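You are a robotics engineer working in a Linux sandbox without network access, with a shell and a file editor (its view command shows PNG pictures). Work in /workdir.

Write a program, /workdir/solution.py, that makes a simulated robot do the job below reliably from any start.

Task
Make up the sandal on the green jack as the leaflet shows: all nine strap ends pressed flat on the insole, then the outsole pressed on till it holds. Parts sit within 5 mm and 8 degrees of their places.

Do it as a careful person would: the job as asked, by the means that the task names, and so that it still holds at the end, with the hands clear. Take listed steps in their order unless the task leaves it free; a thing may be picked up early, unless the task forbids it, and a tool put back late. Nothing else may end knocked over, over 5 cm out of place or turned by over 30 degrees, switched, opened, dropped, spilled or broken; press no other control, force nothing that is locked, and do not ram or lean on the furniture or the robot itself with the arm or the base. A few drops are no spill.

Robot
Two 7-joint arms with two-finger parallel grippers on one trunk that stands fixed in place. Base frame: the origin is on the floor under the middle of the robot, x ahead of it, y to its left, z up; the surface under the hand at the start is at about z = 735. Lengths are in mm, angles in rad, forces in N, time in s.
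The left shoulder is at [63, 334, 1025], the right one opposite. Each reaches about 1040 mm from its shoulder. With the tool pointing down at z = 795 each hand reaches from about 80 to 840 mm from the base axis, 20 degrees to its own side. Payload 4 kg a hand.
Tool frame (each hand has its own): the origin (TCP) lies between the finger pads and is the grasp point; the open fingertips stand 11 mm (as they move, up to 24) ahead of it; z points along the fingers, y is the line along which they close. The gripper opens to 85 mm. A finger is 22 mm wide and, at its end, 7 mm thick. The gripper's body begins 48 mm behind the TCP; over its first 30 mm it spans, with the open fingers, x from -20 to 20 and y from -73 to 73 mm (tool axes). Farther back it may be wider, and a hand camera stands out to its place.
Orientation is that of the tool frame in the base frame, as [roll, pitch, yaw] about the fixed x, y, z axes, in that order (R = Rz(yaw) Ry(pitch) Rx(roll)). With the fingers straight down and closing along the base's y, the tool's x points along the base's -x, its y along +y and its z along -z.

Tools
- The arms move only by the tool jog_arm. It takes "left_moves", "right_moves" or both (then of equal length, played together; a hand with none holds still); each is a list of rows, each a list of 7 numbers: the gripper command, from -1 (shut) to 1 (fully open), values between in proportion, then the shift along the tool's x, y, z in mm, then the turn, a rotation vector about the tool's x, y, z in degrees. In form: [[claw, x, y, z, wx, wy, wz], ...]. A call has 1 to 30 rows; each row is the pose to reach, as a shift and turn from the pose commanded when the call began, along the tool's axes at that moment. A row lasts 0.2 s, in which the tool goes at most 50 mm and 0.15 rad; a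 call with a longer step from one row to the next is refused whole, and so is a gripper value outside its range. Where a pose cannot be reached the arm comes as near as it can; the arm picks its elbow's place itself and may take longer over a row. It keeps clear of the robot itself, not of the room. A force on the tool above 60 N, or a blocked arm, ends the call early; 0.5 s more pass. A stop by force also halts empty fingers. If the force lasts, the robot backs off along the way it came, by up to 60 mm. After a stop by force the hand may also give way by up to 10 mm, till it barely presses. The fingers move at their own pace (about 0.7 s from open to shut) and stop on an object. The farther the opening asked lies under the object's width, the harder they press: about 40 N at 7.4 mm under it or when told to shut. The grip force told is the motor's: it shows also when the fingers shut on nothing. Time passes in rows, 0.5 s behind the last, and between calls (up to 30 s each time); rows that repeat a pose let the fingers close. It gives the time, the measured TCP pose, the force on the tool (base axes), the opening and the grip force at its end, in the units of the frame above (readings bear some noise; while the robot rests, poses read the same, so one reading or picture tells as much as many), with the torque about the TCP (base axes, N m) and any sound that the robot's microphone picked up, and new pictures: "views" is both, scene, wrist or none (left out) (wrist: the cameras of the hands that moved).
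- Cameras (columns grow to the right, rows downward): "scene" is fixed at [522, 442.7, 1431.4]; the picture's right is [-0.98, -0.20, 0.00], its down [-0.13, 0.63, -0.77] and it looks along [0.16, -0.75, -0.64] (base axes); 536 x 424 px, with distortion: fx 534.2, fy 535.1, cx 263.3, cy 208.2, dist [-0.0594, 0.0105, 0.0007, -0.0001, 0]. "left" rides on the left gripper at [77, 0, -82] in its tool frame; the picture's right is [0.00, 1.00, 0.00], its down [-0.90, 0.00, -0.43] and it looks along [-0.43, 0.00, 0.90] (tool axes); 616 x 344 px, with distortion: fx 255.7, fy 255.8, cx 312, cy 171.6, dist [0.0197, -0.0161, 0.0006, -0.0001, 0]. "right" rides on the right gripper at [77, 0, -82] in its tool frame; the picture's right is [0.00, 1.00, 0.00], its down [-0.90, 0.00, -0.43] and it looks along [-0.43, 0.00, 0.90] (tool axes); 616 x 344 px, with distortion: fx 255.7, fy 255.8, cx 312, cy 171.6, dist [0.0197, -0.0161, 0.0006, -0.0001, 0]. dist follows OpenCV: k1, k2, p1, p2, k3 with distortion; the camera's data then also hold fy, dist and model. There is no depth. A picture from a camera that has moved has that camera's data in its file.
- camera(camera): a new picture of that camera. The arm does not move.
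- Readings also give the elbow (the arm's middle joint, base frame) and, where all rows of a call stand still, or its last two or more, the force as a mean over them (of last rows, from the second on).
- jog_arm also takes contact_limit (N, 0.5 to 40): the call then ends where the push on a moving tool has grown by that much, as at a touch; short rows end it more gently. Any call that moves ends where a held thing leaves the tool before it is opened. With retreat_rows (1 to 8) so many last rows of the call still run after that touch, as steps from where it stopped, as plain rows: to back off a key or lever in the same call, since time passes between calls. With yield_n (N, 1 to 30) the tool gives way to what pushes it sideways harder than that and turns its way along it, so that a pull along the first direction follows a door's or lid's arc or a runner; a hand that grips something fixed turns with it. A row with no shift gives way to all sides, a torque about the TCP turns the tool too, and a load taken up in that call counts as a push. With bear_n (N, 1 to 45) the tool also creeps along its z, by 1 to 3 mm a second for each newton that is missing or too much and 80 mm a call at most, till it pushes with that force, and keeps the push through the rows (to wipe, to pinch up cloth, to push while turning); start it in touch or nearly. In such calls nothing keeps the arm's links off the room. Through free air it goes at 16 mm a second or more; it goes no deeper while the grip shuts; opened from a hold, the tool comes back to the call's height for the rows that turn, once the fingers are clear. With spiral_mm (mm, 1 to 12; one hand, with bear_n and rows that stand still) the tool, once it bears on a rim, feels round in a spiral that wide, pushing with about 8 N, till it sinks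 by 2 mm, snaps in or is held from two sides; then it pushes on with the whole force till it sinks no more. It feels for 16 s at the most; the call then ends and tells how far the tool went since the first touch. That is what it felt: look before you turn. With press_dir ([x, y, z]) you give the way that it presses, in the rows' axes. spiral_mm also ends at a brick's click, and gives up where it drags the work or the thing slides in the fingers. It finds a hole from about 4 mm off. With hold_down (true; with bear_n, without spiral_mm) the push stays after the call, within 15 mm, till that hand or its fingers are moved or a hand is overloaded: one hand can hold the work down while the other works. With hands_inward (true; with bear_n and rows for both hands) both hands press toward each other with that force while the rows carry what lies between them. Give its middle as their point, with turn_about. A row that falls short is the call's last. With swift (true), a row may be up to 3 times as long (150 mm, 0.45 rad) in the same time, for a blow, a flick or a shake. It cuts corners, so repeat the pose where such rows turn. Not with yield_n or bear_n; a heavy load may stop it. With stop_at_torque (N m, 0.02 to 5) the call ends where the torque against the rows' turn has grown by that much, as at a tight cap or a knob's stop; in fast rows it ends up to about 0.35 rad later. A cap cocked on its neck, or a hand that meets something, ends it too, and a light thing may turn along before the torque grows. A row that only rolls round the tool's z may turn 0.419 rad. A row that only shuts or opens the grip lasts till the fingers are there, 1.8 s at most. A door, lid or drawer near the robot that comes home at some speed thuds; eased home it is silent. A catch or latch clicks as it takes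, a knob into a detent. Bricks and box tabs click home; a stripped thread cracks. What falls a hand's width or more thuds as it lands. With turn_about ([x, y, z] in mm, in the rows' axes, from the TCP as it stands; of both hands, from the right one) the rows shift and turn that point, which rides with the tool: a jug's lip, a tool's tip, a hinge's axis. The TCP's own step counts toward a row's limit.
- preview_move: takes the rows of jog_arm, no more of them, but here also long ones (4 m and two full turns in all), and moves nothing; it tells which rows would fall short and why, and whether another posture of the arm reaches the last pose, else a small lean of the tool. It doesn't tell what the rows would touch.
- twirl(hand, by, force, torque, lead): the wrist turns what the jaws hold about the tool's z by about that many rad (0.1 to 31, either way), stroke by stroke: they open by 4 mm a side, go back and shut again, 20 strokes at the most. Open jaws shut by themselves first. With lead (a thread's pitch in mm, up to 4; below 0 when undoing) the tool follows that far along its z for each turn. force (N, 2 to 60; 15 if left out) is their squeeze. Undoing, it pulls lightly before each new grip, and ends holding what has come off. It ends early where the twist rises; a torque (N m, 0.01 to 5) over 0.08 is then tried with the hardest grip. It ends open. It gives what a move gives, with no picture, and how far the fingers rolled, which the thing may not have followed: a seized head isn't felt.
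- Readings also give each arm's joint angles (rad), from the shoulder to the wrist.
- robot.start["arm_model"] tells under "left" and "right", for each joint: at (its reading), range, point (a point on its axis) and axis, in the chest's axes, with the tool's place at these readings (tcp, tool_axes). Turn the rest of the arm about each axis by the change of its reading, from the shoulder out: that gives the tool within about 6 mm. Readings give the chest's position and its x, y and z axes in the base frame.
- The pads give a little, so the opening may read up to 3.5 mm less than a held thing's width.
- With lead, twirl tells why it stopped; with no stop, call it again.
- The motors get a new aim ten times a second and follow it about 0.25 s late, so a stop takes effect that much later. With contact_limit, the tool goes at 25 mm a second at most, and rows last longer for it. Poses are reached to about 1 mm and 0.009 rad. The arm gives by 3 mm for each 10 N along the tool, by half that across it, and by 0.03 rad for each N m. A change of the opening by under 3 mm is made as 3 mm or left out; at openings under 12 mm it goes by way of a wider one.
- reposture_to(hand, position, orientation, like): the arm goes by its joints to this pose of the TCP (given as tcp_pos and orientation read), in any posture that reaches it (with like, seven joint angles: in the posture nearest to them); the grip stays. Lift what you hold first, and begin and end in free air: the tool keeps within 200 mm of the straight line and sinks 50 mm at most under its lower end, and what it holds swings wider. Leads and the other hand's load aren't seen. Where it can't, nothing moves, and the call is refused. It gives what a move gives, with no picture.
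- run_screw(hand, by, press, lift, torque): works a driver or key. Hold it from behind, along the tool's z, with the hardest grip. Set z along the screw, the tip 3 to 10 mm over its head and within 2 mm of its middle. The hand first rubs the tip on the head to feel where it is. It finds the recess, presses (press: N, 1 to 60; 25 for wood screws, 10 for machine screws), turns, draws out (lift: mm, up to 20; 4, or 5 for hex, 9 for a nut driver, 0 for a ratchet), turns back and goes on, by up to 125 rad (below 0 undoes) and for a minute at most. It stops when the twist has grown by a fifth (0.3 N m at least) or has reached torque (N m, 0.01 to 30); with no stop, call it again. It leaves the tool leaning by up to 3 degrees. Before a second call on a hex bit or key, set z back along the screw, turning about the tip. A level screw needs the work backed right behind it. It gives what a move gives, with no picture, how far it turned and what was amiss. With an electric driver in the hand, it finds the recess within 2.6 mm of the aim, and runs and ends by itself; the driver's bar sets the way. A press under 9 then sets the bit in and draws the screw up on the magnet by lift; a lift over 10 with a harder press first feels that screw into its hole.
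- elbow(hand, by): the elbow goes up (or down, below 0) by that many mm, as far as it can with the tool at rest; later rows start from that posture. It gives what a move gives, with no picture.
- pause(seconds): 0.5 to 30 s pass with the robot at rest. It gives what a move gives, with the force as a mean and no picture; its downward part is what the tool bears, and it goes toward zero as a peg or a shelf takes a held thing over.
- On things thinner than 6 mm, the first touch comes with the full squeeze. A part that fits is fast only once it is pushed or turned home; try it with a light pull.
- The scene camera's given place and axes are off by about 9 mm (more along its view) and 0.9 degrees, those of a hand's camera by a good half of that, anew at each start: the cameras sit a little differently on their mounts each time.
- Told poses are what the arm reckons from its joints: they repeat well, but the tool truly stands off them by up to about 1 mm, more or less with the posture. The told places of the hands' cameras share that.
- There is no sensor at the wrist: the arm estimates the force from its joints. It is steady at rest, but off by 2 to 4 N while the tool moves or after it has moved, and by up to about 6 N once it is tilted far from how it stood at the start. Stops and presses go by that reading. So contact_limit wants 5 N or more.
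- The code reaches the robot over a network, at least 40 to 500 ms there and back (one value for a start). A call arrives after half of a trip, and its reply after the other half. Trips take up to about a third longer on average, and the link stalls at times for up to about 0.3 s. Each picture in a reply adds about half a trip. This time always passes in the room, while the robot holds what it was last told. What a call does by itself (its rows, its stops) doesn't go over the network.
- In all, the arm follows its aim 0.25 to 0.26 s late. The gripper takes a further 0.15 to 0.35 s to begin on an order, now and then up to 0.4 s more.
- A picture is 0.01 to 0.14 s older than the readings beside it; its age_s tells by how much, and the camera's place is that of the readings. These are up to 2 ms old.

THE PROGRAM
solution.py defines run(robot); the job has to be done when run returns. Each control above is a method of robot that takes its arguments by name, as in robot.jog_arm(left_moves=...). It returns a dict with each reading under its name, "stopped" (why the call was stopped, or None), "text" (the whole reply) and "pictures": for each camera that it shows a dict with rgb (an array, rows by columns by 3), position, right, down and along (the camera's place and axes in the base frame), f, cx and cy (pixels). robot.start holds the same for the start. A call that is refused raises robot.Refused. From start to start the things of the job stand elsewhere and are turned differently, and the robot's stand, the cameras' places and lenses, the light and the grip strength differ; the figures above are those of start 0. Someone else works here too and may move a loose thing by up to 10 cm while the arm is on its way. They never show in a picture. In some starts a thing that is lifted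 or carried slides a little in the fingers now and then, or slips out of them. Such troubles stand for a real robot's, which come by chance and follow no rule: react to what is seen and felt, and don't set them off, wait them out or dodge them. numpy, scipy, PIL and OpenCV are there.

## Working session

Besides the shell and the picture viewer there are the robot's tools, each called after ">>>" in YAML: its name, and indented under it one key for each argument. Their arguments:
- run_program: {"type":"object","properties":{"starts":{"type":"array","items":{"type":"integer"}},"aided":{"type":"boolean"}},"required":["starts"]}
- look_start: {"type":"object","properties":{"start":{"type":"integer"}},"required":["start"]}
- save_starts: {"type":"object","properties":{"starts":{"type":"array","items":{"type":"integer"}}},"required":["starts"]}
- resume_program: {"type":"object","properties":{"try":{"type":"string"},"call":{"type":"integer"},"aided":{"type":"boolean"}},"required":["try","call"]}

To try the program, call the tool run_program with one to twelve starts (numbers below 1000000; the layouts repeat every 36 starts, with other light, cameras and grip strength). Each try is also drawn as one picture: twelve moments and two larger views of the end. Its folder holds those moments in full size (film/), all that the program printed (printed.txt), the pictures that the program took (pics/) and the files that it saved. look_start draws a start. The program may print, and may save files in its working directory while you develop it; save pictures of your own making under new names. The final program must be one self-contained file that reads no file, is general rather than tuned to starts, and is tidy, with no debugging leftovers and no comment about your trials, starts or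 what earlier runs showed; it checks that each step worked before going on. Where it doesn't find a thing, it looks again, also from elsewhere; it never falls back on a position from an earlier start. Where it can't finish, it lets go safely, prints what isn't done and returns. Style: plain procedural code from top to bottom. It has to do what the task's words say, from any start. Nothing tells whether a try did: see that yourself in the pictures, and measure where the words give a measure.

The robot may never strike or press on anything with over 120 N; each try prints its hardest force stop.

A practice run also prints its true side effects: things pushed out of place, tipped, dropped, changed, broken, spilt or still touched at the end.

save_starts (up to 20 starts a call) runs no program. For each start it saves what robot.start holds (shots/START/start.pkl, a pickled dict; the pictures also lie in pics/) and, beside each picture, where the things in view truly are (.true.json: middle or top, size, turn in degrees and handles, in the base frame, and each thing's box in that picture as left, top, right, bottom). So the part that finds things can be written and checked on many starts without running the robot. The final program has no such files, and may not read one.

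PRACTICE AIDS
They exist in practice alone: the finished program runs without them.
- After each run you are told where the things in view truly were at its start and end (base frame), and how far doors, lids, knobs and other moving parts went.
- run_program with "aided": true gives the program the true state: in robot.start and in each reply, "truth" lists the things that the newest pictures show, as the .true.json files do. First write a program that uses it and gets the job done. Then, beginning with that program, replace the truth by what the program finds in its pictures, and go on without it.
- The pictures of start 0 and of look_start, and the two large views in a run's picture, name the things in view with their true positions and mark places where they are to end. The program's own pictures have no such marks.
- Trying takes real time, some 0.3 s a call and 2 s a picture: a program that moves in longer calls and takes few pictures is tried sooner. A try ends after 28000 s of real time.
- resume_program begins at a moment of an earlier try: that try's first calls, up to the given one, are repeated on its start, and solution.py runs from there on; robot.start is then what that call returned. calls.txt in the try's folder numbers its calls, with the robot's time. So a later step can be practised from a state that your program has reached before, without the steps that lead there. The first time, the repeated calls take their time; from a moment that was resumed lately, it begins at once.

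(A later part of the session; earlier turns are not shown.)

```bash
cd /workdir && cat p/c_see.py
```

```text
# ------------------------------------------------------------------------------ seeing

def camera_pose(picture):
    pose = frame(picture["position"])
    axes = np.c_[picture["right"], picture["down"], picture["along"]]
    pose[:3, :3] = Rotation.from_matrix(axes).as_matrix()
    return pose


def make_view(hand, picture, gap):
    lens = np.array([[picture["f"], 0, picture["cx"]], [0, picture.get("fy", picture["f"]), picture["cy"]], [0, 0, 1]])
    size = picture["rgb"].shape[1::-1]
    maps = cv2.initUndistortRectifyMap(lens, np.array(picture.get("dist", np.zeros(5))), None, lens, size, cv2.CV_32FC1)
    tone = cv2.GaussianBlur(12 * np.sqrt(picture["rgb"].astype(np.float32) + 4), (0, 0), 0.6)
    tone = cv2.remap(tone, *maps, cv2.INTER_CUBIC, borderMode=cv2.BORDER_REPLICATE)
    told = camera_pose(picture)
    return dict(hand=hand, lens=lens, tone=tone, told=told, tool=told @ inv(world["mount"][hand]), gap=gap)


def eye_of(view):
    return view["told"] @ world["mount_error"][view["hand"]]


def project(view, points):
    """Pixels of points in the base frame, and the points in the camera's frame."""
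    local = carry(inv(eye_of(view)), points)
    depth = np.maximum(local[..., 2:], 1.0)
    return local[..., :2] / depth * view["lens"][[0, 1], [0, 1]] + view["lens"][:2, 2], local


def fingertip(gap):
    """How far the fingertips stand ahead of the TCP at an opening."""
    return np.interp(gap, [0, 14, 27, 42, 60, 72, 85], [24.0, 23.9, 23.2, 21.6, 18.6, 15.6, 11.4])


def finger_boxes(gap):
    """Each finger's pad, its back and its link, as boxes in the tool frame."""
    y, z = gap / 2, fingertip(gap)
    boxes = [(-11, 11, y, y + 7.5, z - 38, z), (-8, 8, y + 2, y + 12, z - 45, z - 4),
             (-14, 14, y + 1, y + 32, z - 70, z - 39)]
    return boxes + [(x0, x1, -y1, -y0, z0, z1) for x0, x1, y0, y1, z0, z1 in boxes]


def open_pixels(view):
    """The pixels that no finger covers."""
    key = world["mount_error"][view["hand"]].tobytes()
    if view.get("key") != key:
        free = np.zeros(view["tone"].shape[:2], np.uint8)
        free[3:-3, 3:-3] = 1
        for box in finger_boxes(view["gap"]):
            corners = np.stack(np.meshgrid(box[:2], box[2:4], box[4:]), -1).reshape(-1, 3)
            hull = cv2.convexHull(project(view, carry(view["tool"], corners))[0].astype(np.int32))
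            cv2.fillConvexPoly(free, hull, 0)
        margin = 3 if view["hand"] in world["jack"] else 16
        view.update(key=key, free=cv2.erode(free, np.ones((2 * margin + 1,) * 2, np.uint8)))
    return view["free"]


def sample(image, pixels, method=cv2.INTER_LINEAR):
    pixels = np.asarray(pixels, np.float32)
    if pixels.ndim == 2:
        return sample(image, pixels[None], method)[0] if len(pixels) else image[0, :0]
    return cv2.remap(image, pixels, None, method, borderMode=cv2.BORDER_CONSTANT)


def in_sight(points, eye, things):
    """Which points the eye sees past the things, given as (shape, pose)."""
    seen, toward = np.ones(len(points), bool), unit(eye - points)
    steps = np.r_[np.arange(2.6, 90, 1.1), np.arange(90, 150, 2.0)].astype(np.float32)[:, None]
    for shape, pose in things:
        rays = carry(inv(pose), np.c_[points, toward][seen]).astype(np.float32)
        cells = (rays[:, None, :3] + (0.5 - shape["corner"]).astype(np.float32) + rays[:, None, 3:] * steps).astype(np.int32)
        index = np.ravel_multi_index(tuple(np.moveaxis(cells, -1, 0)), shape["grid"].shape, mode="clip")
        seen[seen] = ~shape["grid"].ravel()[index].any(1)
    return seen


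def edges_seen(shape, pose, eye, others=()):
    """The shape's edges and outline as an eye sees them, in the shape's own frame."""
    skin, local = shape["skin"], carry(inv(pose), eye)
    facing = (skin[..., 3:] * (local - skin[..., :3])).sum(2)
    turning = facing[:, 0] * facing[:, 1] < 0
    share = abs(facing[turning, ::-1]) / abs(facing[turning]).sum(1, keepdims=True)
    rim = (skin[turning] * share[..., None]).sum(1)
    edges = np.vstack([shape["edges"], np.c_[rim[:, :3], unit(np.cross(rim[:, 3:], local - rim[:, :3]))]])
    return edges[in_sight(carry(pose, edges[:, :3]), eye, [(shape, pose), *others])]


def edge_field(tone, blur):
    """Edge strength and direction; the angle is doubled, so both senses count alike."""
    dx, dy = [cv2.Sobel(tone, cv2.CV_32F, *order, scale=1 / 8) for order in ((1, 0), (0, 1))]
    field = np.dstack([(dx * dx - dy * dy).sum(2), 2 * (dx * dy).sum(2)])
    field /= (dx * dx + dy * dy).sum(2)[..., None] + 12
    return cv2.GaussianBlur(field, (0, 0), blur)


def edge_pixels(view, edges, masked=True):
    """Which edges show in the view, with their pixels and normals there."""
    pixels, local = project(view, edges[:, :3])
    along = project(view, edges[:, :3] + edges[:, 3:])[0] - pixels
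    shown = (local[:, 2] > 30) & (norm(along, axis=1) * local[:, 2] > 0.25 * view["lens"][0, 0])
    free = open_pixels(view) if masked else np.ones(view["tone"].shape[:2], np.uint8)
    shown &= sample(free, pixels, cv2.INTER_NEAREST) > 0
    return shown, pixels[shown], unit(along[shown, ::-1] * (1, -1))


def doubled(normals):
    return np.c_[normals[:, 0] ** 2 - normals[:, 1] ** 2, 2 * normals[:, 0] * normals[:, 1]]


def best_shift(view, pixels, normals, reach):
    """The shift of at most reach pixels that lays the edges best on the picture's."""
    steps = np.arange(-reach, reach + 0.1, 1.5)
    shifts = np.stack(np.meshgrid(steps, steps), -1).reshape(-1, 2)
    if "field" not in view:
        view["field"] = edge_field(view["tone"], 1.3)
    score = (sample(view["field"], pixels + shifts[:, None]) * doubled(normals)).sum((1, 2))
    return shifts[(score * (1 - 0.1 * norm(shifts, axis=1) / reach)).argmax()]


def nearest_edges(view, pixels, normals, reach):
    """For each pixel the offset along its normal to an edge of the picture, and a weight."""
    steps = np.arange(-reach - 1, reach + 1.01, 0.5)
    lines = pixels[:, None] + normals[:, None] * steps[:, None]
    sideways = normals[:, None, ::-1] * (1, -1)
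    profile = sum(sample(view["tone"], lines + k * sideways, cv2.INTER_CUBIC) for k in (-1.2, 0, 1.2)) / 3
    slope = norm(profile[:, 2:] - profile[:, :-2], axis=2)
    before, here, after, steps = slope[:, :-2], slope[:, 1:-1], slope[:, 2:], steps[2:-2]
    score = np.where((here >= before) & (here > after), np.minimum(here, 25), 0) * np.exp(-(steps / reach) ** 2)
    best = np.arange(len(pixels)), score.argmax(1)
    bend = np.minimum(before[best] - 2 * here[best] + after[best], -1e-6)
    weight = np.clip((here[best] - 1.5) / 8, 0, 1) * (score[best] > 0)
    return np.where(weight > 0, steps[best[1]] + 0.25 * (before[best] - after[best]) / bend, 0), weight


def edge_equations(view, edges, reach, shift=0, masked=True):
    """Offsets (pixels) from edges in the base frame to the picture's, their weights, and
    how each offset answers to a move of its point, in the base frame."""
    shown, pixels, normals = edge_pixels(view, edges, masked)
    if len(pixels) < 8:
        return np.zeros(len(edges), bool), np.zeros(0), np.zeros(0), np.zeros((0, 3))
    start = best_shift(view, pixels, normals, shift) if shift else np.zeros(2)
    offset, weight = nearest_edges(view, pixels + start, normals, reach)
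    weight /= 1 + (offset / max(0.5, reach / 3)) ** 2
    local = project(view, edges[shown, :3])[1]
    pull = normals * view["lens"][[0, 1], [0, 1]] / local[:, 2:]
    pull = np.c_[pull, -(pull * local[:, :2]).sum(1) / local[:, 2]]
    return shown, offset + normals @ start, weight, pull @ eye_of(view)[:3, :3].T


def twist_rows(points, pull, pose):
    """How the offsets answer to a small shift and turn of the points, along the axes of pose."""
    return np.c_[pull @ pose[:3, :3], np.radians(np.cross(points - pose[:3, 3], pull)) @ pose[:3, :3]]


FREE = (20, 20, 20, 20, 20, 20)
LEVEL = (20, 20, 0.01, 0.005, 0.005, 20)
COARSE = (6, 6, 4, 4, 3, 3, 2, 2, 1.5)
FINE = (3, 3, 2, 2, 1.5, 1.5)


def refine(shape, pose, views, slack=FREE, reaches=COARSE, others=(), shift=0):
    """Moves the pose till the shape's edges lie on the pictures' edges. slack tells how
    far it may go along and about its own axes."""
    stiffness, gone = np.diag(1 / np.square(slack)), np.zeros(6)
    for k, reach in enumerate(reaches):
        if k % 3 == 0:
            seen = [edges_seen(shape, pose, eye_of(view)[:3, 3], others) for view in views]
        left, right = stiffness.copy(), -stiffness @ gone
        for view, edges in zip(views, seen):
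            edges = carry(pose, edges)
            shown, offset, weight, pull = edge_equations(view, edges, reach, shift if k == 0 else 0)
            rows = twist_rows(edges[shown, :3], pull, pose)
            left += rows.T * weight @ rows
            right += rows.T * weight @ offset
        step = np.linalg.solve(left, right)
        gone += step
        pose = pose @ twist(step[:3], step[3:])
    return pose


def colour_share(colour, tone):
    """How well pixels suit a colour, from 0 to 1, whatever the light's strength."""
    red, green, blue = np.moveaxis(np.log(np.maximum(tone, 20)) * 2, -1, 0)
    warm, lemon = red - green, green - blue
    fits = {"green": np.minimum(0.02 - warm, lemon + 0.15) / 0.08,
            "yellow": np.minimum(lemon - 0.55, 0.5 - warm) / 0.15,
            "white": np.minimum(0.52 - abs(red - blue), 0.22 - abs(warm)) / 0.12,
            "pale": np.minimum(0.85 - abs(red - blue), warm + 0.08) / 0.15,
            "wood": np.minimum(lemon - 0.15, 0.55 - warm) / 0.1}
    return np.clip(fits[colour], 0, 1)


def colours_at(view, colour, points):
    """How well the points that show in the view suit the colour."""
    pixels = project(view, points)[0]
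    return colour_share(colour, sample(view["tone"], pixels))[sample(open_pixels(view), pixels, cv2.INTER_NEAREST) > 0]


def edge_hits(view, edges):
    """How well the picture bears out each of the edges that show in it, from 0 to 1."""
    _, pixels, normals = edge_pixels(view, edges)
    if len(pixels) < 4:
        return np.zeros(0)
    if "sharp" not in view:
        view["sharp"] = edge_field(view["tone"], 0.6)
    offset, weight = nearest_edges(view, pixels, normals, 2)
    aligned = (unit(sample(view["sharp"], pixels)) * doubled(normals)).sum(1)
    return np.minimum(3 * weight, 1) * np.exp(-(offset / 1.2) ** 2) * np.clip(aligned, 0, 1)


def agreement(shape, pose, views, others=()):
    """How well the pictures bear out the shape at this pose, from 0 to 1."""
    spots, hits, colours = carry(pose, shape["spots"]), [], []
    for view in views:
        eye = eye_of(view)[:3, 3]
        hits.append(edge_hits(view, carry(pose, edges_seen(shape, pose, eye, others))))
        colours.append(colours_at(view, shape["colour"], spots[in_sight(spots, eye, others)]))
    hits, colours = np.hstack(hits), np.hstack(colours)
    tint = min(1.0, 0.2 + 1.6 * colours.mean()) if len(colours) else 1.0
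    return hits.sum() / (len(hits) + 20) * tint


def hunt(shape, views, lies, middle, reach, cell, count):
    """Likely poses of the shape within reach (x, y) of middle, at any yaw, in any of the
    lies (poses without x, y and yaw). The pictures are laid onto a stack of level planes,
    where the edges that all views agree on add up."""
    half = np.ceil(np.divide(reach, cell)).astype(int)
    rim, layer = int(100 / cell), 2 * cell
    xs, ys = [middle[k] + cell * np.arange(-half[k] - rim, half[k] + rim + 1) for k in (0, 1)]
    ground = np.stack(np.meshgrid(xs, ys), -1)
    templates = []
    for lie in lies:
        edges = carry(lie, edges_seen(shape, lie, lie[:3, 3] + (0, 0, 400)))
        edges = edges[abs(edges[:, 5]) < 0.75]
        templates.append(edges[::1 + len(edges) // 220])
    heights = np.concatenate([edges[:, 2] for edges in templates])
    bins = np.arange(8) * np.pi / 4
    planes = np.zeros((round(np.ptp(heights) / layer) + 1, 8, len(ys), len(xs)), np.int8)
    for k in np.unique(np.round((heights - heights.min()) / layer).astype(int)):
        points = np.dstack([ground, np.full(ground.shape[:2], heights.min() + k * layer)])
        total, votes = 0, 0.7
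        for view in views:
            pixels, local = project(view, points)
            free = cv2.erode(sample(open_pixels(view), pixels, cv2.INTER_NEAREST), np.ones((3, 3), np.uint8))
            weight = free * unit(local)[..., 2].astype(np.float32)
            total = total + edge_field(sample(view["tone"], pixels), 0.5) * weight[..., None]
            votes = votes + weight
        total = total / votes[..., None]
        total = total - cv2.GaussianBlur(total, (0, 0), 2)
        planes[k] = np.moveaxis(total @ [np.cos(bins), np.sin(bins)] * 100, -1, 0)
    windows = np.lib.stride_tricks.sliding_window_view(planes, (2 * half[1] + 1, 2 * half[0] + 1), (2, 3))
    found = []
    for lie, template in zip(lies, templates):
        level = np.round((template[:, 2] - heights.min()) / layer).astype(int)
        for yaw in np.arange(0, 360, 2 * cell):
            turn = frame(angles=(0, 0, yaw))
            edges = carry(turn, template)
            direction = np.round(np.arctan2(edges[:, 3], -edges[:, 4]) * 8 / np.pi).astype(int) % 8
            column, row = (np.round(edges[:, :2] / cell).astype(int) + rim).T
            score = windows[level, direction, row, column].sum(0, dtype=np.int16) / (len(edges) + 20)
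            for _ in range(3):
                row, column = np.unravel_index(score.argmax(), score.shape)
                found.append((score[row, column], xs[column + rim], ys[row + rim], turn @ lie))
                score[max(0, row - 8):row + 9, max(0, column - 8):column + 9] = -1
    poses = []
    for _, x, y, pose in sorted(found, key=lambda hit: -hit[0])[:1500]:
        pose = frame((x, y, 0)) @ pose
        if not any(norm(pose[:3, 3] - other[:3, 3]) < 10 and apart(pose, other)[1] < 20 for other in poses):
            poses.append(pose)
        if len(poses) == count:
            break
    return poses


def finger_edges(side):
    """Edges of one wide open finger in the tool frame."""
    return np.vstack([line(np.multiply(a, (1, side, 1)), np.multiply(b, (1, side, 1)), 1.5) for a, b in FINGER_LINES])


def calibrate(hand, jack, views, blended):
    """Fits the jack's pose and the way the hand's camera sits on its mount, from views of
    the jack and from a blend of many views, in which only the hand's own fingers are sharp."""
    shape, gone = world["shapes"]["jack"], np.zeros(12)
    world["mount_error"][hand] = np.eye(4)
    for reach, shift in [(4, 20), (4, 14), (4, 8), (3, 0), (3, 0), (2, 0), (2, 0), (1.5, 0), (1.5, 0)]:
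        stiffness = np.diag(1 / np.square([*LEVEL, 3, 3, 6, *[0.02 if shift > 10 else 0.3] * 3]))
        left, right = stiffness.copy(), -stiffness @ gone
        sets = [(view, carry(jack, edges_seen(shape, jack, eye_of(view)[:3, 3])), True) for view in views]
        sets += [(blended, carry(blended["tool"], finger_edges(side)), False) for side in (-1, 1)]
        for view, edges, on_jack in sets:
            shown, offset, weight, pull = edge_equations(view, edges, reach, shift, on_jack)
            points = edges[shown, :3]
            rows = np.c_[twist_rows(points, pull, jack) * on_jack, -twist_rows(points, pull, eye_of(view))]
            left += rows.T * weight @ rows
            right += rows.T * weight @ offset
        step = np.linalg.solve(left, right)
        gone += step
        jack = jack @ twist(step[:3], step[3:6])
        world["mount_error"][hand] = twist(gone[6:9], gone[9:])
    return jack
```

```bash
cd /workdir && cat p/d_move.py p/e_plan.py
```

```text
# ------------------------------------------------------------------------------ moving

WRIST, ARM_REACH = 309.0, 715.0  # from the wrist to the TCP, and from the shoulder to the wrist
CLEAR = TABLE + 150  # all that moves above this height passes over the work
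PARKED = {"left": pointing_down((340, 510, 1030), 180), "right": pointing_down((340, -510, 1030), 180)}


def tool(hand):
    return frame(world["reading"][hand + "_tcp_pos"], np.degrees(world["reading"][hand + "_orientation"]))


def gap_of(hand):
    return world["reading"][hand + "_finger_gap"]


def shoulder(hand):
    return np.add(world["arm"][hand]["point"][1], world["chest"])


def arm_chain(hand, angles):
    """For each set of joint angles the tool's pose, and a point and the direction of each axis."""
    model = world["arm"][hand]
    turn, shift, points, axes = np.tile(np.eye(3), (len(angles), 1, 1)), world["chest"], [], []
    for point, axis, change in zip(model["point"], unit(np.array(model["axis"])), (angles - model["at"]).T):
        points.append(turn @ point + shift)
        axes.append(turn @ axis)
        turn = turn @ Rotation.from_rotvec(np.outer(change, axis)).as_matrix()
        shift = points[-1] - turn @ point
    poses = np.tile(np.eye(4), (len(angles), 1, 1))
    poses[:, :3, 3] = turn @ model["tcp"] + shift
    poses[:, :3, :3] = turn @ Rotation.from_matrix(np.transpose(model["tool_axes"])).as_matrix()
    return poses, np.stack(points, 1), np.stack(axes, 1)


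def wrist_offset(hand, poses):
    return poses[..., :3, 3] - WRIST * poses[..., :3, 2] - shoulder(hand)


def solve_arm(hand, poses):
    """Joint angles for each pose, with the elbow up, and by how much they miss it."""
    poses, model = np.reshape(poses, (-1, 4, 4)), world["arm"][hand]
    low, high = np.array(model["range"])[:6].T
    wrist = wrist_offset(hand, poses)
    angles = np.tile([0, 0.6, 0, 1.4, 0, 1.0, 0], (len(poses), 1))
    angles[:, 0] = np.arctan2(wrist[:, 1], wrist[:, 0]) * model["axis"][0][2]
    reached, _, axes = arm_chain(hand, angles)
    roll = Rotation.from_matrix((inv(reached) @ poses)[:, :3, :3]).as_quat()
    angles[:, 6] = 2 * np.arctan2(roll[:, 2], roll[:, 3]) * np.sign((axes[:, 6] * reached[:, :3, 2]).sum(1))
    for damping, easing in [(400, 0.15)] * 35 + [(25, 0)] * 15:
        reached, points, axes = arm_chain(hand, angles)
        miss = np.c_[poses[:, :3, 3] - reached[:, :3, 3], 300 * np.radians(turn_of(poses @ inv(reached)))]
        columns = np.concatenate([np.cross(axes, reached[:, None, :3, 3] - points), 300 * axes], 2)
        jacobian = columns.transpose(0, 2, 1)
        ease = -easing * (angles * [0, 0, 1, 0, 0.3, 0, 0])[..., None]
        step = ease + columns @ np.linalg.solve(jacobian @ columns + damping * np.eye(6), miss[..., None] - jacobian @ ease)
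        angles += step[..., 0] * np.minimum(1, 0.3 / (abs(step).max(1) + 1e-9))
        angles[:, :6] = np.clip(angles[:, :6], low + [0.1, 0.1, 0.1, 0.2, 0.1, 0.1], high - 0.1)
    angles[:, 6] = (angles[:, 6] + np.pi) % (2 * np.pi) - np.pi
    return angles, norm(miss, axis=1)


def strain(hand, poses):
    """How awkward each pose is for the arm: 0 at ease, infinite out of reach."""
    poses = np.array(poses)
    stretch = norm(wrist_offset(hand, poses), axis=-1)
    near, cost = stretch < ARM_REACH + 12, np.full(stretch.shape, np.inf)
    if near.any():
        angles, miss = solve_arm(hand, poses[near])
        across = -np.sign(shoulder(hand)[1]) * poses[near][:, 1, 3]
        over = np.c_[(stretch[near] - ARM_REACH + 15) / 15, (abs(angles[:, 5:]) - (1.75, 2.4)) / 0.15, (across - 240) / 50]
        cost[near] = np.where(miss < 1, np.square(np.maximum(over, 0)).sum(1), np.inf)
    return cost


def hand_hull(gap):
    wrist = [circle(0, 0, z, 39, 30)[:, :3] for z in range(-98, -300, -8)]
    return np.vstack([box_hull(box, 6) for box in finger_boxes(gap)] + [box_hull(box, 9) for box in HAND_BOXES] + wrist)


def burden(hand):
    """Points of the hand and of what it holds, in the tool frame."""
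    hull = hand_hull(gap_of(hand))
    if hand not in world["held"]:
        return hull
    name, hold = world["held"][hand]
    return np.vstack([hull, carry(hold, world["shapes"][name]["hull"])])


def aloft(hand, pose, hull):
    """The pose raised till the hull is clear of the work, and drawn in till the arm reaches it."""
    pose = raised(pose, max(0, CLEAR - carry(pose, hull)[:, 2].min()))
    wrist = wrist_offset(hand, pose)
    excess = norm(wrist[:2]) - np.sqrt(max(ARM_REACH ** 2 - wrist[2] ** 2, 0))
    return frame((*(-unit(wrist[:2]) * max(0, excess)), 0)) @ pose


def between(a, b, step):
    turn = turn_of(inv(a) @ b)
    n = int(max(norm(b[:3, 3] - a[:3, 3]) / step, norm(turn) / 7.5)) + 1
    return [frame((b[:3, 3] - a[:3, 3]) * k / n) @ a @ twist((0, 0, 0), turn * k / n) for k in range(1, n + 1)]


def move(hand, *way, step=40, gap=None, hold=0, **options):
    """Goes straight through the poses, at most step mm a row, and stays for hold rows.
    Tells whether it got through without a stop."""
    if gap is not None:
        world["grip"][hand] = float(np.clip(gap / 42.5 - 1, -1, 1))
    origin = tool(hand)
    way = [origin, *(way or [origin])]
    path = [pose for a, b in zip(way, way[1:]) for pose in between(a, b, step)] + [way[-1]] * hold
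    for first in range(0, len(path), 30):
        steps = inv(origin) @ np.array(path[first:first + 30])
        rows = np.c_[np.full(len(steps), world["grip"][hand]), steps[:, :3, 3], turn_of(steps)]
        world["reading"] = world["robot"].jog_arm(**{hand + "_moves": rows.tolist()}, **options)
        if world["reading"]["stopped"]:
            return False
        origin = origin @ steps[-1]
    return True


def settle(hand, goal, **options):
    """Takes out what is left between the tool and the goal. Tells whether it is there."""
    for _ in range(3):
        distance, angle = apart(tool(hand), goal)
        if distance < 0.6 and angle < 0.4 or distance > 40 or not move(hand, goal, step=10, hold=1, **options):
            break
    distance, angle = apart(tool(hand), goal)
    return distance < 2.5 and angle < 2


def travel(hand, goal, gap=None):
    """Goes up, across above the work and down to the goal, turning as the joints would.
    Tells whether it got through without a stop."""
    hull, here = burden(hand), tool(hand)
    first, last = aloft(hand, here, hull), aloft(hand, goal, hull)
    begin, end = np.array(world["reading"][hand + "_joint angles"]), solve_arm(hand, goal)[0][0]
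    shares = np.linspace(0, 1, 2 + int(max(abs(end - begin).max() / 0.3, apart(first, last)[0] / 110)))[1:-1, None]
    way = arm_chain(hand, begin + shares * (end - begin))[0] if len(shares) else np.zeros((0, 4, 4))
    way[:, :3, 3] = first[:3, 3] + shares * (last[:3, 3] - first[:3, 3])
    if apart(here, first)[0] > 2 and not move(hand, first):
        return False
    down = [goal] if apart(last, goal)[0] > 0.1 else []
    return move(hand, *[aloft(hand, pose, hull) for pose in way], last, *down, gap=gap, hold=3)


def park(hand):
    if apart(tool(hand), PARKED[hand])[0] > 30 and not travel(hand, PARKED[hand]):
        raise RuntimeError(f"the {hand} arm was stopped on its way aside")


def other(hand):
    return HANDS[hand == "left"]


def leaning(hand, pose, point, angle):
    """The pose leant about a point toward the hand's shoulder."""
    axis = unit(np.cross((0, 0, 1), shoulder(hand) - point))
    return twist(point, axis * angle) @ frame(-np.array(point)) @ pose


def snap(hand):
    return make_view(hand, world["robot"].camera(camera=hand)["pictures"][hand], gap_of(hand))


def look(hand, target, distance, angles=(0, 0, 0)):
    """A view of the target with the open hand: from above, or swung round it by the angles."""
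    aim = frame(target, angles) @ frame((0, 0, distance), (0, -8, 180)) @ frame(angles=(180, 0, 90))
    hull = hand_hull(85)
    poses = [leaning(hand, aim @ inv(world["mount"][hand]), target, angle) for angle in range(0, 46, 5)]
    poses = [aloft(hand, pose, hull) for pose in poses]
    if not travel(hand, poses[(strain(hand, poses) + np.arange(len(poses))).argmin()], gap=85):
        raise RuntimeError(f"the {hand} arm was stopped on its way to look")
    return snap(hand)


# ---------------------------------------------------------------------------- planning
# A grasp tells the tool's pose in a part's frame as it is taken, and as it is held once the
# pads have turned the part straight; also the opening on the way in, and how awkward it is.
# A plan is a grasp with the hand that makes it and the seat that the part goes to.

SOLES = ("insole", "outsole")
ORDER = ("upper", "last", *SOLES)
SEATS = {"upper": frame((6.9, -2.0, 84.4)), "last": frame((5.8, 0, 81.5)),
         "insole": frame((5.8, 0, 115.2)), "outsole": frame((5.8, 0, 125.5))}  # on the jack
PIN, LEAFLET = (-25, 0, 0), 218  # the jack's pin, and how far behind the jack the leaflet leans back
# Width between the pads, opening on the way in, and opening to let go.
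JAWS = {"upper": (14.2, 25, 25), "last": (45.9, 64, 56), "insole": (43.5, 60, 54), "outsole": (39, 74, 74)}


def flattened(pose):
    return frame((*pose[:2, 3], 0), (0, 0, np.degrees(np.arctan2(pose[1, 0], pose[0, 0]))))


def seat_of(name):
    """Where a part belongs. The insole turns with the upper about the pin. The outsole goes
    where the insole is, with the filler on its underside midway between the heel straps."""
    jack = world["poses"]["jack"]
    if name == "insole":
        yaw = np.clip(turn_of(inv(jack) @ world["poses"]["upper"])[2], -4, 4)
        return jack @ frame(PIN, (0, 0, yaw)) @ inv(frame(PIN)) @ SEATS[name]
    if name == "outsole":
        seat = raised(flattened(world["poses"]["insole"]), (jack @ SEATS[name])[2, 3])
        straps = carry(inv(seat) @ world["poses"]["upper"], [strap_axes(strap)[0] for strap in STRAPS[7:]])
        return seat @ frame((0, np.clip(straps[:, 1].mean(), -2, 2), 0))
    return jack @ SEATS[name]


def side_grasp(x, z, width, angles, flip):
    """The tool across a part's width; the pads' lowest corners stand beside x, at z on average."""
    roll, pitch, yaw = angles
    pose = frame(angles=(roll, 0, yaw)) @ frame(angles=(0, pitch, 0)) @ pointing_down((0, 0, 0), 180 + flip)
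    pad = carry(pose, box_fill(-11, 11, -0.7, 0.7, fingertip(width) - 12, fingertip(width) + 0.7))
    low = pad[pad[:, 2] < pad[:, 2].min() + 6]
    return frame((x - low[:, 0].mean(), -1.5 - low[:, 1].mean(), z - low[:, 2].min())) @ pose


def grasps(name):
    width, opening, _ = JAWS[name]
    if name == "upper":  # by the two edges of a heel strap
        for (strap, side), tilt, flip in product(zip(STRAPS[7:], (-1, 1)), range(0, 81, 10), (0, 180)):
            pose = frame((*strap[:2], 18), (-tilt * side, 0, 0)) @ pointing_down((0, 0, 17), 90 * side + flip)
            yield dict(taken=pose, held=pose, opening=opening, cost=abs(tilt - 30) / 20 + flip / 120)
        return
    rolls = [0] if name == "last" else range(-6, 7, 3)
    yaws = {"last": [0], "insole": range(-30, 31, 6), "outsole": range(-18, 19, 6)}[name]
    for roll, pitch, yaw, flip in product(rolls, range(-50, 41, 10), yaws, (0, 180)):
        askew = abs(yaw) > 6
        x, z = {"last": (-48, 13 - 0.08 * abs(pitch)),
                "insole": (-48 + 4 * askew, -3.2 - 0.38 * abs(roll) - 0.04 * abs(pitch) - 2.5 * askew),
                "outsole": (-22, -5.5 + 0.35 * abs(roll))}[name]
        taken = side_grasp(x + 0.45 * (abs(yaw) - 6) * askew, z, width, (roll, pitch, yaw), flip)
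        held = side_grasp(x, z, width, (roll, pitch, np.clip(yaw, -6, 6)), flip)
        yield dict(taken=taken, held=held, opening=min(85, opening + 0.45 * abs(yaw)),
                   cost=(roll / 3) ** 2 + ((pitch + 10) / 25) ** 2 + (yaw / 11) ** 2 + flip / 120)


def drawn_off(pose, distance):
    """The tool's pose drawn off what is between its jaws, as nearly upward as the jaws allow."""
    return frame(distance * unit((0, 0, 1) - pose[2, 1] * pose[:3, 1])) @ pose


def clearance(points, things):
    least = ROOM
    for shape, pose in things:
        cells = (carry(inv(pose), points) + 0.5 - shape["corner"]).astype(int)
        least = min(least, shape["distance"].ravel()[np.ravel_multi_index(cells.T, shape["grid"].shape, mode="clip")].min())
    return least


def things_but(*names):
    """The jack and the parts that have been seen, as (shape, pose)."""
    return [(world["shapes"][name], pose) for name, pose in world["poses"].items() if name not in names]


def risk(name, place, grasp, opening):
    """How near the hand comes to other things as it takes or leaves a part at a place."""
    hull = hand_hull(opening)
    points = np.vstack([carry(drawn_off(place @ grasp, back), hull) for back in (0, 12, 25, 45)])
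    room = min(clearance(points, things_but(name)), 2 + clearance(points, [(world["shapes"][name], place)]))
    if room < 2.5 or points[:, 2].min() < TABLE - 1:
        return np.inf
    beyond = (carry(inv(world["poses"]["jack"]), points) @ (1, 0, -0.3)).max() - LEAFLET
    return (max(0, 7 - room) / 2.5) ** 2 + max(0, beyond / 5) ** 2


def easiest(plans):
    return min(plans, key=lambda plan: plan["cost"])


def plan_for(name, seat, favoured=None):
    """The plan that brings a part from where it is to a seat with most ease; without a hand
    where there is none. Grasps like those that have failed count as harder."""
    pose, ways, options = world["poses"][name], world["grasps"][name], []
    taken, held = [np.array([way[key] for way in ways]) for key in ("taken", "held")]
    costs = np.array([way["cost"] for way in ways])
    for failed in world["failed"][name]:
        costs += 3 * np.exp(-norm(turn_of(inv(failed) @ taken), axis=1) / 20)
    stations = np.stack([pose @ taken, raised(pose, 45) @ taken, seat @ held, raised(seat, 60) @ held], 1)
    for hand in HANDS:
        options += [(cost - 2 * (hand == favoured), hand, k) for k, cost in enumerate(costs + strain(hand, stations).max(1))]
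    best = dict(cost=np.inf, hand=None)
    for cost, hand, k in sorted(options):
        if cost >= best["cost"]:
            break
        cost += risk(name, pose, taken[k], ways[k]["opening"])
        if cost < best["cost"]:
            cost += risk(name, seat, held[k], JAWS[name][2])
        best = easiest([best, dict(ways[k], cost=cost, hand=hand, seat=seat)])
    return best


def hand_for(name):
    return plan_for(name, world["poses"]["jack"] @ SEATS[name])["hand"] or HANDS[int(world["poses"][name][1, 3] < -50)]
```

```bash
cd /workdir && cat p/f_find.py p/g_place.py
```

```text
# ----------------------------------------------------------------------------- finding

AREA = (660, -100), (330, 440)  # the middle of the table's part that is searched, and how far round it
# The agreement that makes a best match count. From CERTAIN times that, no other is looked for.
SURE, CERTAIN = {"jack": 0.4, "upper": 0.35, "last": 0.42, "insole": 0.44, "outsole": 0.48}, 1.45
# How things may lie: roll, pitch, and the height of their lowest point over the table.
LIES = {"jack": [(0, 0, 0)],
        "upper": [(0, 0, 1), (0, 0, 13), (-66, 4, 2), (-45, 15, 2), (-24, 28, 2), (0, 32, 2), (0, 16, 2),
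                  (24, 28, 2), (45, 22, 2), (64, 10, 2)],
        "last": [(0, 0, 20)], "insole": [(0, 0, 12), (0, 0, 0)], "outsole": [(0, 0, 0)]}


def lies_of(name):
    turns = [(frame(angles=(roll, pitch, 0)), height) for roll, pitch, height in LIES[name]]
    return [raised(turn, TABLE + height - 1 - carry(turn, world["shapes"][name]["hull"])[:, 2].min())
            for turn, height in turns]


def survey(count):
    """Views of the whole table. Each survey looks from other places than the one before."""
    shift, roll = [(0, 0), (50, 12), (-50, -12)][count % 3]
    views = []
    for hand, outer, inner in (("right", -400, -160), ("left", 200, -40)):
        park(other(hand))
        for x, y in [(x, outer) for x in (490, 650, 810)] + [(x, inner) for x in (810, 650, 490)]:
            views.append(look(hand, (x, y + shift, TABLE), 380, (roll, 0, 0)))
    return views


def best_of(matches):
    return max(matches, key=lambda match: match[0])


def search(name, views, middle, reach, cell, lies):
    """The best match of a thing in the views, with its agreement."""
    shape, found = world["shapes"][name], []
    for pose in hunt(shape, views, lies, middle, reach, cell, 8):
        near = sorted(views, key=lambda view: -unit(project(view, pose[:3, 3])[1])[2])[:4]
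        if name == "jack":
            pose = refine(shape, pose, near, LEVEL, COARSE, shift=8)
        else:
            pose = refine(shape, pose, near, FREE, FINE)
        found.append((agreement(shape, pose, near), pose))
    return best_of(found)


def find_jack():
    """Finds the jack, sets both hand cameras right on it, and finds the parts roughly."""
    for count in range(3):
        views = survey(count)
        rough, jacks, scores = search("jack", views, *AREA, 3, lies_of("jack"))[1], {}, []
        for hand in HANDS:
            park(other(hand))
            close = [look(hand, carry(rough, (0, 0, 40)), 235, angles)
                     for angles in ((0, 0, 0), (0, -25, -80), (0, -25, 80), (0, -20, 0))]
            tones = [view["tone"] for view in views + close if view["hand"] == hand]
            blended = {key: close[0][key] for key in ("hand", "lens", "told", "tool", "gap")}
            jacks[hand] = calibrate(hand, rough, close, dict(blended, tone=np.mean(tones, 0)))
            scores.append(agreement(world["shapes"]["jack"], jacks[hand], close))
        if min(scores) > SURE["jack"] and apart(*jacks.values())[0] < 5:
            world.update(jack=jacks, survey=views)
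            world["poses"]["jack"] = jacks["right"]
            for name in ORDER:
                world["poses"][name] = search(name, views, *AREA, 3, lies_of(name))[1]
            return
        world["mount_error"] = dict.fromkeys(HANDS, np.eye(4))
    raise RuntimeError("the jack was not found")


def bare_place(views):
    """The plainest patch of table top that is in easy reach and away from the other things."""
    points = np.stack(np.meshgrid(np.arange(270, 860, 3), np.arange(-400, 400, 3), [TABLE]), -1)[:, :, 0]
    clutter, votes = 0.3, 0.3
    for view in views:
        pixels = project(view, points)[0]
        tone = sample(view["tone"], pixels)
        free = cv2.erode(sample(open_pixels(view), pixels, cv2.INTER_NEAREST), np.ones((5, 5), np.uint8))
        clutter = clutter + free * (norm(edge_field(tone, 0.5), axis=2) + 1 - colour_share("wood", tone))
        votes = votes + free
    clutter = np.pad((clutter / votes)[2:-2, 2:-2], 2, constant_values=3)
    cost = cv2.blur(clutter ** 4, (70, 44)).clip(0) ** 0.25 + (norm(points[..., :2] - (550, 0), axis=2) / 900) ** 2
    for pose in world["poses"].values():
        cost += np.maximum(0, 1 - norm(points[..., :2] - pose[:2, 3], axis=2) / 180)
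    return frame(points.reshape(-1, 3)[cost.argmin()])


def see_with(hand):
    """Shifts all that has been seen to where this hand's camera sees it."""
    change = world["jack"][hand] @ inv(world["poses"]["jack"])
    world["poses"] = {name: change @ pose for name, pose in world["poses"].items()}


def close_views(hand, pose, distance=235, swing=0):
    park(other(hand))
    return [look(hand, pose[:3, 3], distance, (roll, 0, swing)) for roll in (-25, 25, 0)]


def measure(name, pose, views):
    """A thing's pose near a guess, with its agreement."""
    shape, others = world["shapes"][name], things_but(name)
    poses = [refine(shape, pose, views, FREE, reaches, others) for reaches in (FINE, COARSE)]
    return best_of([(agreement(shape, pose, views, others), pose) for pose in poses])


def locate(name, hand):
    """Measures a part from close by. Where it is not at its last known place, looks round
    that place, and then over the whole table. Returns the views that showed it."""
    for count, swing in enumerate((0, 0, 35, -35, 0), 1):
        see_with(hand)
        guess = world["poses"][name]
        views = close_views(hand, guess, swing=swing)
        score, pose = measure(name, guess, views)
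        if score < CERTAIN * SURE[name]:
            found = search(name, views, guess[:2, 3], (130, 130), 2, lies_of(name) + [frame((0, 0, guess[2, 3]))])[1]
            score, pose = best_of([(score, pose), measure(name, found, views)])
        if score > SURE[name] and apart(pose, guess)[0] < 40:
            world["poses"][name] = pose
            return views
        if score < SURE[name]:
            score, pose = best_of([(score, pose), search(name, survey(count), *AREA, 3, lies_of(name))])
        if score > 0.7 * SURE[name] and apart(pose, guess)[0] > 10:
            world["poses"][name] = pose
            hand = hand_for(name)
    raise RuntimeError(f"the {name} was not found")


# ---------------------------------------------------------------------------- placing

# How far a part may be off its seat: sideways, in height, and in angle.
FITS = {"upper": (3.0, 2.5, 4.0), "last": (2.5, 2.0, 3.5), "insole": (1.5, 2.5, 3.0), "outsole": (2.5, 3.0, 3.0)}
# How freely one picture may correct the way a part sits in the hand.
IN_HAND = {"upper": FREE, "last": (8, 1, 1, 0.3, 2, 1), "insole": (8, 1, 1, 1, 2, 2), "outsole": (8, 2, 0.5, 0.1, 2, 3)}
DETOUR = 7  # how awkward it counts to lay a sole down on the way


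def seated(name, allowance):
    error = inv(seat_of(name)) @ world["poses"][name]
    return all(np.array([norm(error[:2, 3]), abs(error[2, 3]), norm(turn_of(error))]) < np.multiply(FITS[name], allowance))


def let_go(hand, opening):
    world["held"].pop(hand, None)
    move(hand, gap=opening, hold=4)
    move(hand, drawn_off(tool(hand), 45), step=12)


def holding(hand):
    return gap_of(hand) > 0.5 * JAWS[world["held"][hand][0]][0]


def grip(name, grasp, views):
    """Shuts the hand on a part, if it is still seen in its place. Tells whether it is held."""
    hand, shape, pose = grasp["hand"], world["shapes"][name], world["poses"][name]
    park(other(hand))
    if not travel(hand, drawn_off(pose @ grasp["taken"], 45), gap=grasp["opening"]):
        return False
    view = snap(hand)
    pose = refine(shape, pose, views + [view], (3, 3, 2, 2, 2, 3), FINE, things_but(name))
    if agreement(shape, pose, [view], things_but(name)) < 0.55 * SURE[name]:
        return False
    goal = pose @ grasp["taken"]
    settle(hand, drawn_off(goal, 30))
    for _ in range(2):
        if move(hand, goal, step=5, hold=1, contact_limit=7):
            break
    if apart(tool(hand), goal)[0] < 4:
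        if not move(hand, gap=0, hold=5):
            move(hand, hold=3)
        world["held"][hand] = name, inv(grasp["held"]) @ grasp["taken"] @ inv(tool(hand)) @ pose
        if holding(hand) and gap_of(hand) < (64 if name == "outsole" else JAWS[name][0] + 5):
            return True
    let_go(hand, grasp["opening"])
    return False


def slips(shape, pose, view, others):
    """The poses that suit the view best, of those into which a held part may have slid or swung."""
    pads, across, up = carry(view["tool"], (0, 0, 15)), view["tool"][:3, 1], pose[:3, 2]
    sinks = (0, 5, 10) if np.ptp(shape["hull"][:, 2]) > 30 else [0]
    edges = edges_seen(shape, pose, eye_of(view)[:3, 3], others)
    edges, field, found = edges[::1 + len(edges) // 150], edge_field(view["tone"], 2.5), []
    for along, sink, swing, yaw in product(range(-15, 16, 3), sinks, range(-28, 29, 4), range(-21, 22, 3)):
        shift = along * np.cross(across, up) - sink * up
        guess = twist(pads + shift, swing * across + yaw * up) @ frame(-pads) @ pose
        _, pixels, normals = edge_pixels(view, carry(guess, edges))
        if len(pixels):
            score = (sample(field, pixels) * doubled(normals)).sum() / (len(pixels) + 30)
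            found.append((score * (1 - norm((along, sink, swing, yaw)) / 150), guess))
    return [guess for _, guess in sorted(found, key=lambda match: -match[0])[:12]]


def look_at_held(hand):
    """Measures how the part sits between the fingers. Tells whether it was seen there."""
    name, hold = world["held"][hand]
    if not holding(hand):
        return False
    shape = outsole_shape(min(1, gap_of(hand) / 60)) if name == "outsole" else world["shapes"][name]
    view, others = snap(hand), things_but(name)

    def match(guess):
        pose = refine(shape, guess, [view], IN_HAND[name], (8, 8, 6, 4, 3, 2, 2, 1.5), others)
        return agreement(shape, pose, [view], others), pose

    score, pose = match(tool(hand) @ hold)
    guesses = slips(shape, tool(hand) @ hold, view, others) if score < 1.2 * SURE[name] else []
    score, pose = best_of([(score + 0.05, pose), *map(match, guesses)])
    if score > 0.7 * SURE[name]:
        world["held"][hand] = name, inv(tool(hand)) @ pose
    return score > 0.7 * SURE[name]


def rub(hand, pose):
    """Rubs the held outsole to and fro about a pose, so that its filler sinks between the straps' ends."""
    touch = raised(pose, tool(hand)[2, 3] - 1 - pose[2, 3])
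    move(hand, *[frame(side * unit(pose[:3, 1] * (1, 1, 0))) @ touch for side in (2.5, -2.5, 0)], step=1, hold=1)


def lay(hand, seat):
    """Lifts the held part, sets it down on a seat and lets go. Tells whether it got there."""
    name = world["held"][hand][0]

    def over(height):
        return raised(seat, height) @ inv(world["held"][hand][1])

    if not (move(hand, raised(tool(hand), 30), step=8) and travel(hand, aloft(hand, over(35), burden(hand)))
            and look_at_held(hand)):
        return False
    for attempt in range(3):
        if tool(hand)[2, 3] > over(65)[2, 3]:
            move(hand, over(65), step=25)
        move(hand, over(35), step=10, hold=1, contact_limit=8)
        if not look_at_held(hand):
            return False
        settle(hand, over(32), contact_limit=8)
        move(hand, over(8), step=5, contact_limit=6 + 2 * attempt)
        if apart(tool(hand), over(8))[0] < 3:
            move(hand, over(-4), step=2, contact_limit=5)
        elif name == "last" and attempt:
            move(hand, hold=10, bear_n=10, spiral_mm=4, press_dir=(-tool(hand)[2, :3]).tolist())
        if tool(hand)[2, 3] < over(4.5)[2, 3]:
            if name == "outsole":
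                rub(hand, over(0))
            world["poses"][name] = seat
            let_go(hand, JAWS[name][2])
            return True
        move(hand, raised(tool(hand), 30), step=10)
    return False


def put_back(hand):
    """Sets what the hand still holds down where it was taken from."""
    name, hold = world["held"][hand]
    move(hand, hold=4)
    back = world["poses"][name] @ inv(hold)
    if holding(hand) and travel(hand, raised(back, 30)):
        move(hand, raised(back, -10), step=3, contact_limit=6)
    let_go(hand, JAWS[name][1])


def slide(hand, seat):
    """Slides the held part onto its seat without lifting it, and lets go."""
    name = world["held"][hand][0]
    look_at_held(hand)
    pose = tool(hand) @ world["held"][hand][1]
    goal = pose @ flattened(inv(pose) @ seat) @ inv(world["held"][hand][1])
    move(hand, goal, step=1.5, hold=2, contact_limit=12)
    settle(hand, goal, contact_limit=8)
    world["poses"][name] = tool(hand) @ world["held"][hand][1]
    let_go(hand, JAWS[name][2])


def stopover(name, favoured):
    """The plan that lays a sole on the bare table, to take it anew there."""
    spot = raised(bare_place(world["survey"]), 4 - world["shapes"][name]["hull"][:, 2].min())
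    plan = easiest([plan_for(name, spot @ frame(angles=(0, 0, yaw)), favoured) for yaw in range(0, 360, 60)])
    return dict(plan, cost=plan["cost"] + DETOUR)


def bring(name, plan, views):
    """Carries a plan out, if its hand is the one that has just seen the part."""
    hand = plan["hand"]
    if hand is None:
        raise RuntimeError(f"the {name} lies where no hand can take it")
    if hand != views[0]["hand"]:
        return
    error = inv(plan["seat"]) @ world["poses"][name]
    if not grip(name, plan, views):
        world["failed"][name].append(plan["taken"])
    elif name == "insole" and norm(error[:3, 3]) < 15 and abs(error[2, 3]) < 3 and norm(turn_of(error)[:2]) < 3.5:
        slide(hand, plan["seat"])
    elif not lay(hand, plan["seat"]):
        put_back(hand)


def place(name, hand, allowance=1.0):
    """Brings a part to its seat, and again till it is seen to sit there. Returns the hand that did it."""
    for attempt in range(9):
        views = locate(name, hand)
        hand = views[0]["hand"]
        if seated(name, allowance + attempt / 10):
            if name == "last":
                world["poses"]["upper"] = measure("upper", world["poses"]["upper"], views)[1]
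            return hand
        plan = plan_for(name, seat_of(name), hand)
        if plan["cost"] > DETOUR and name in SOLES:
            plan = easiest([plan, stopover(name, hand)])
        bring(name, plan, views)
        hand = plan["hand"]
    raise RuntimeError(f"the {name} does not sit on its seat")


def free_sole(name):
    """Lays a sole within easy reach first, where the work on the jack would bar the way to it."""
    hand, views = None, None
    for _ in range(5):
        now = world["poses"]
        world["poses"] = dict(now, upper=seat_of("upper"), last=seat_of("last"))
        later = plan_for(name, raised(now["jack"] @ SEATS[name], 20 * (name == "outsole")))
        world["poses"] = now
        plan = later if later["cost"] < DETOUR else easiest([later, stopover(name, hand)])
        if plan is later:
            return
        if views:
            bring(name, plan, views)
        hand = plan["hand"]
        views = locate(name, hand)
```

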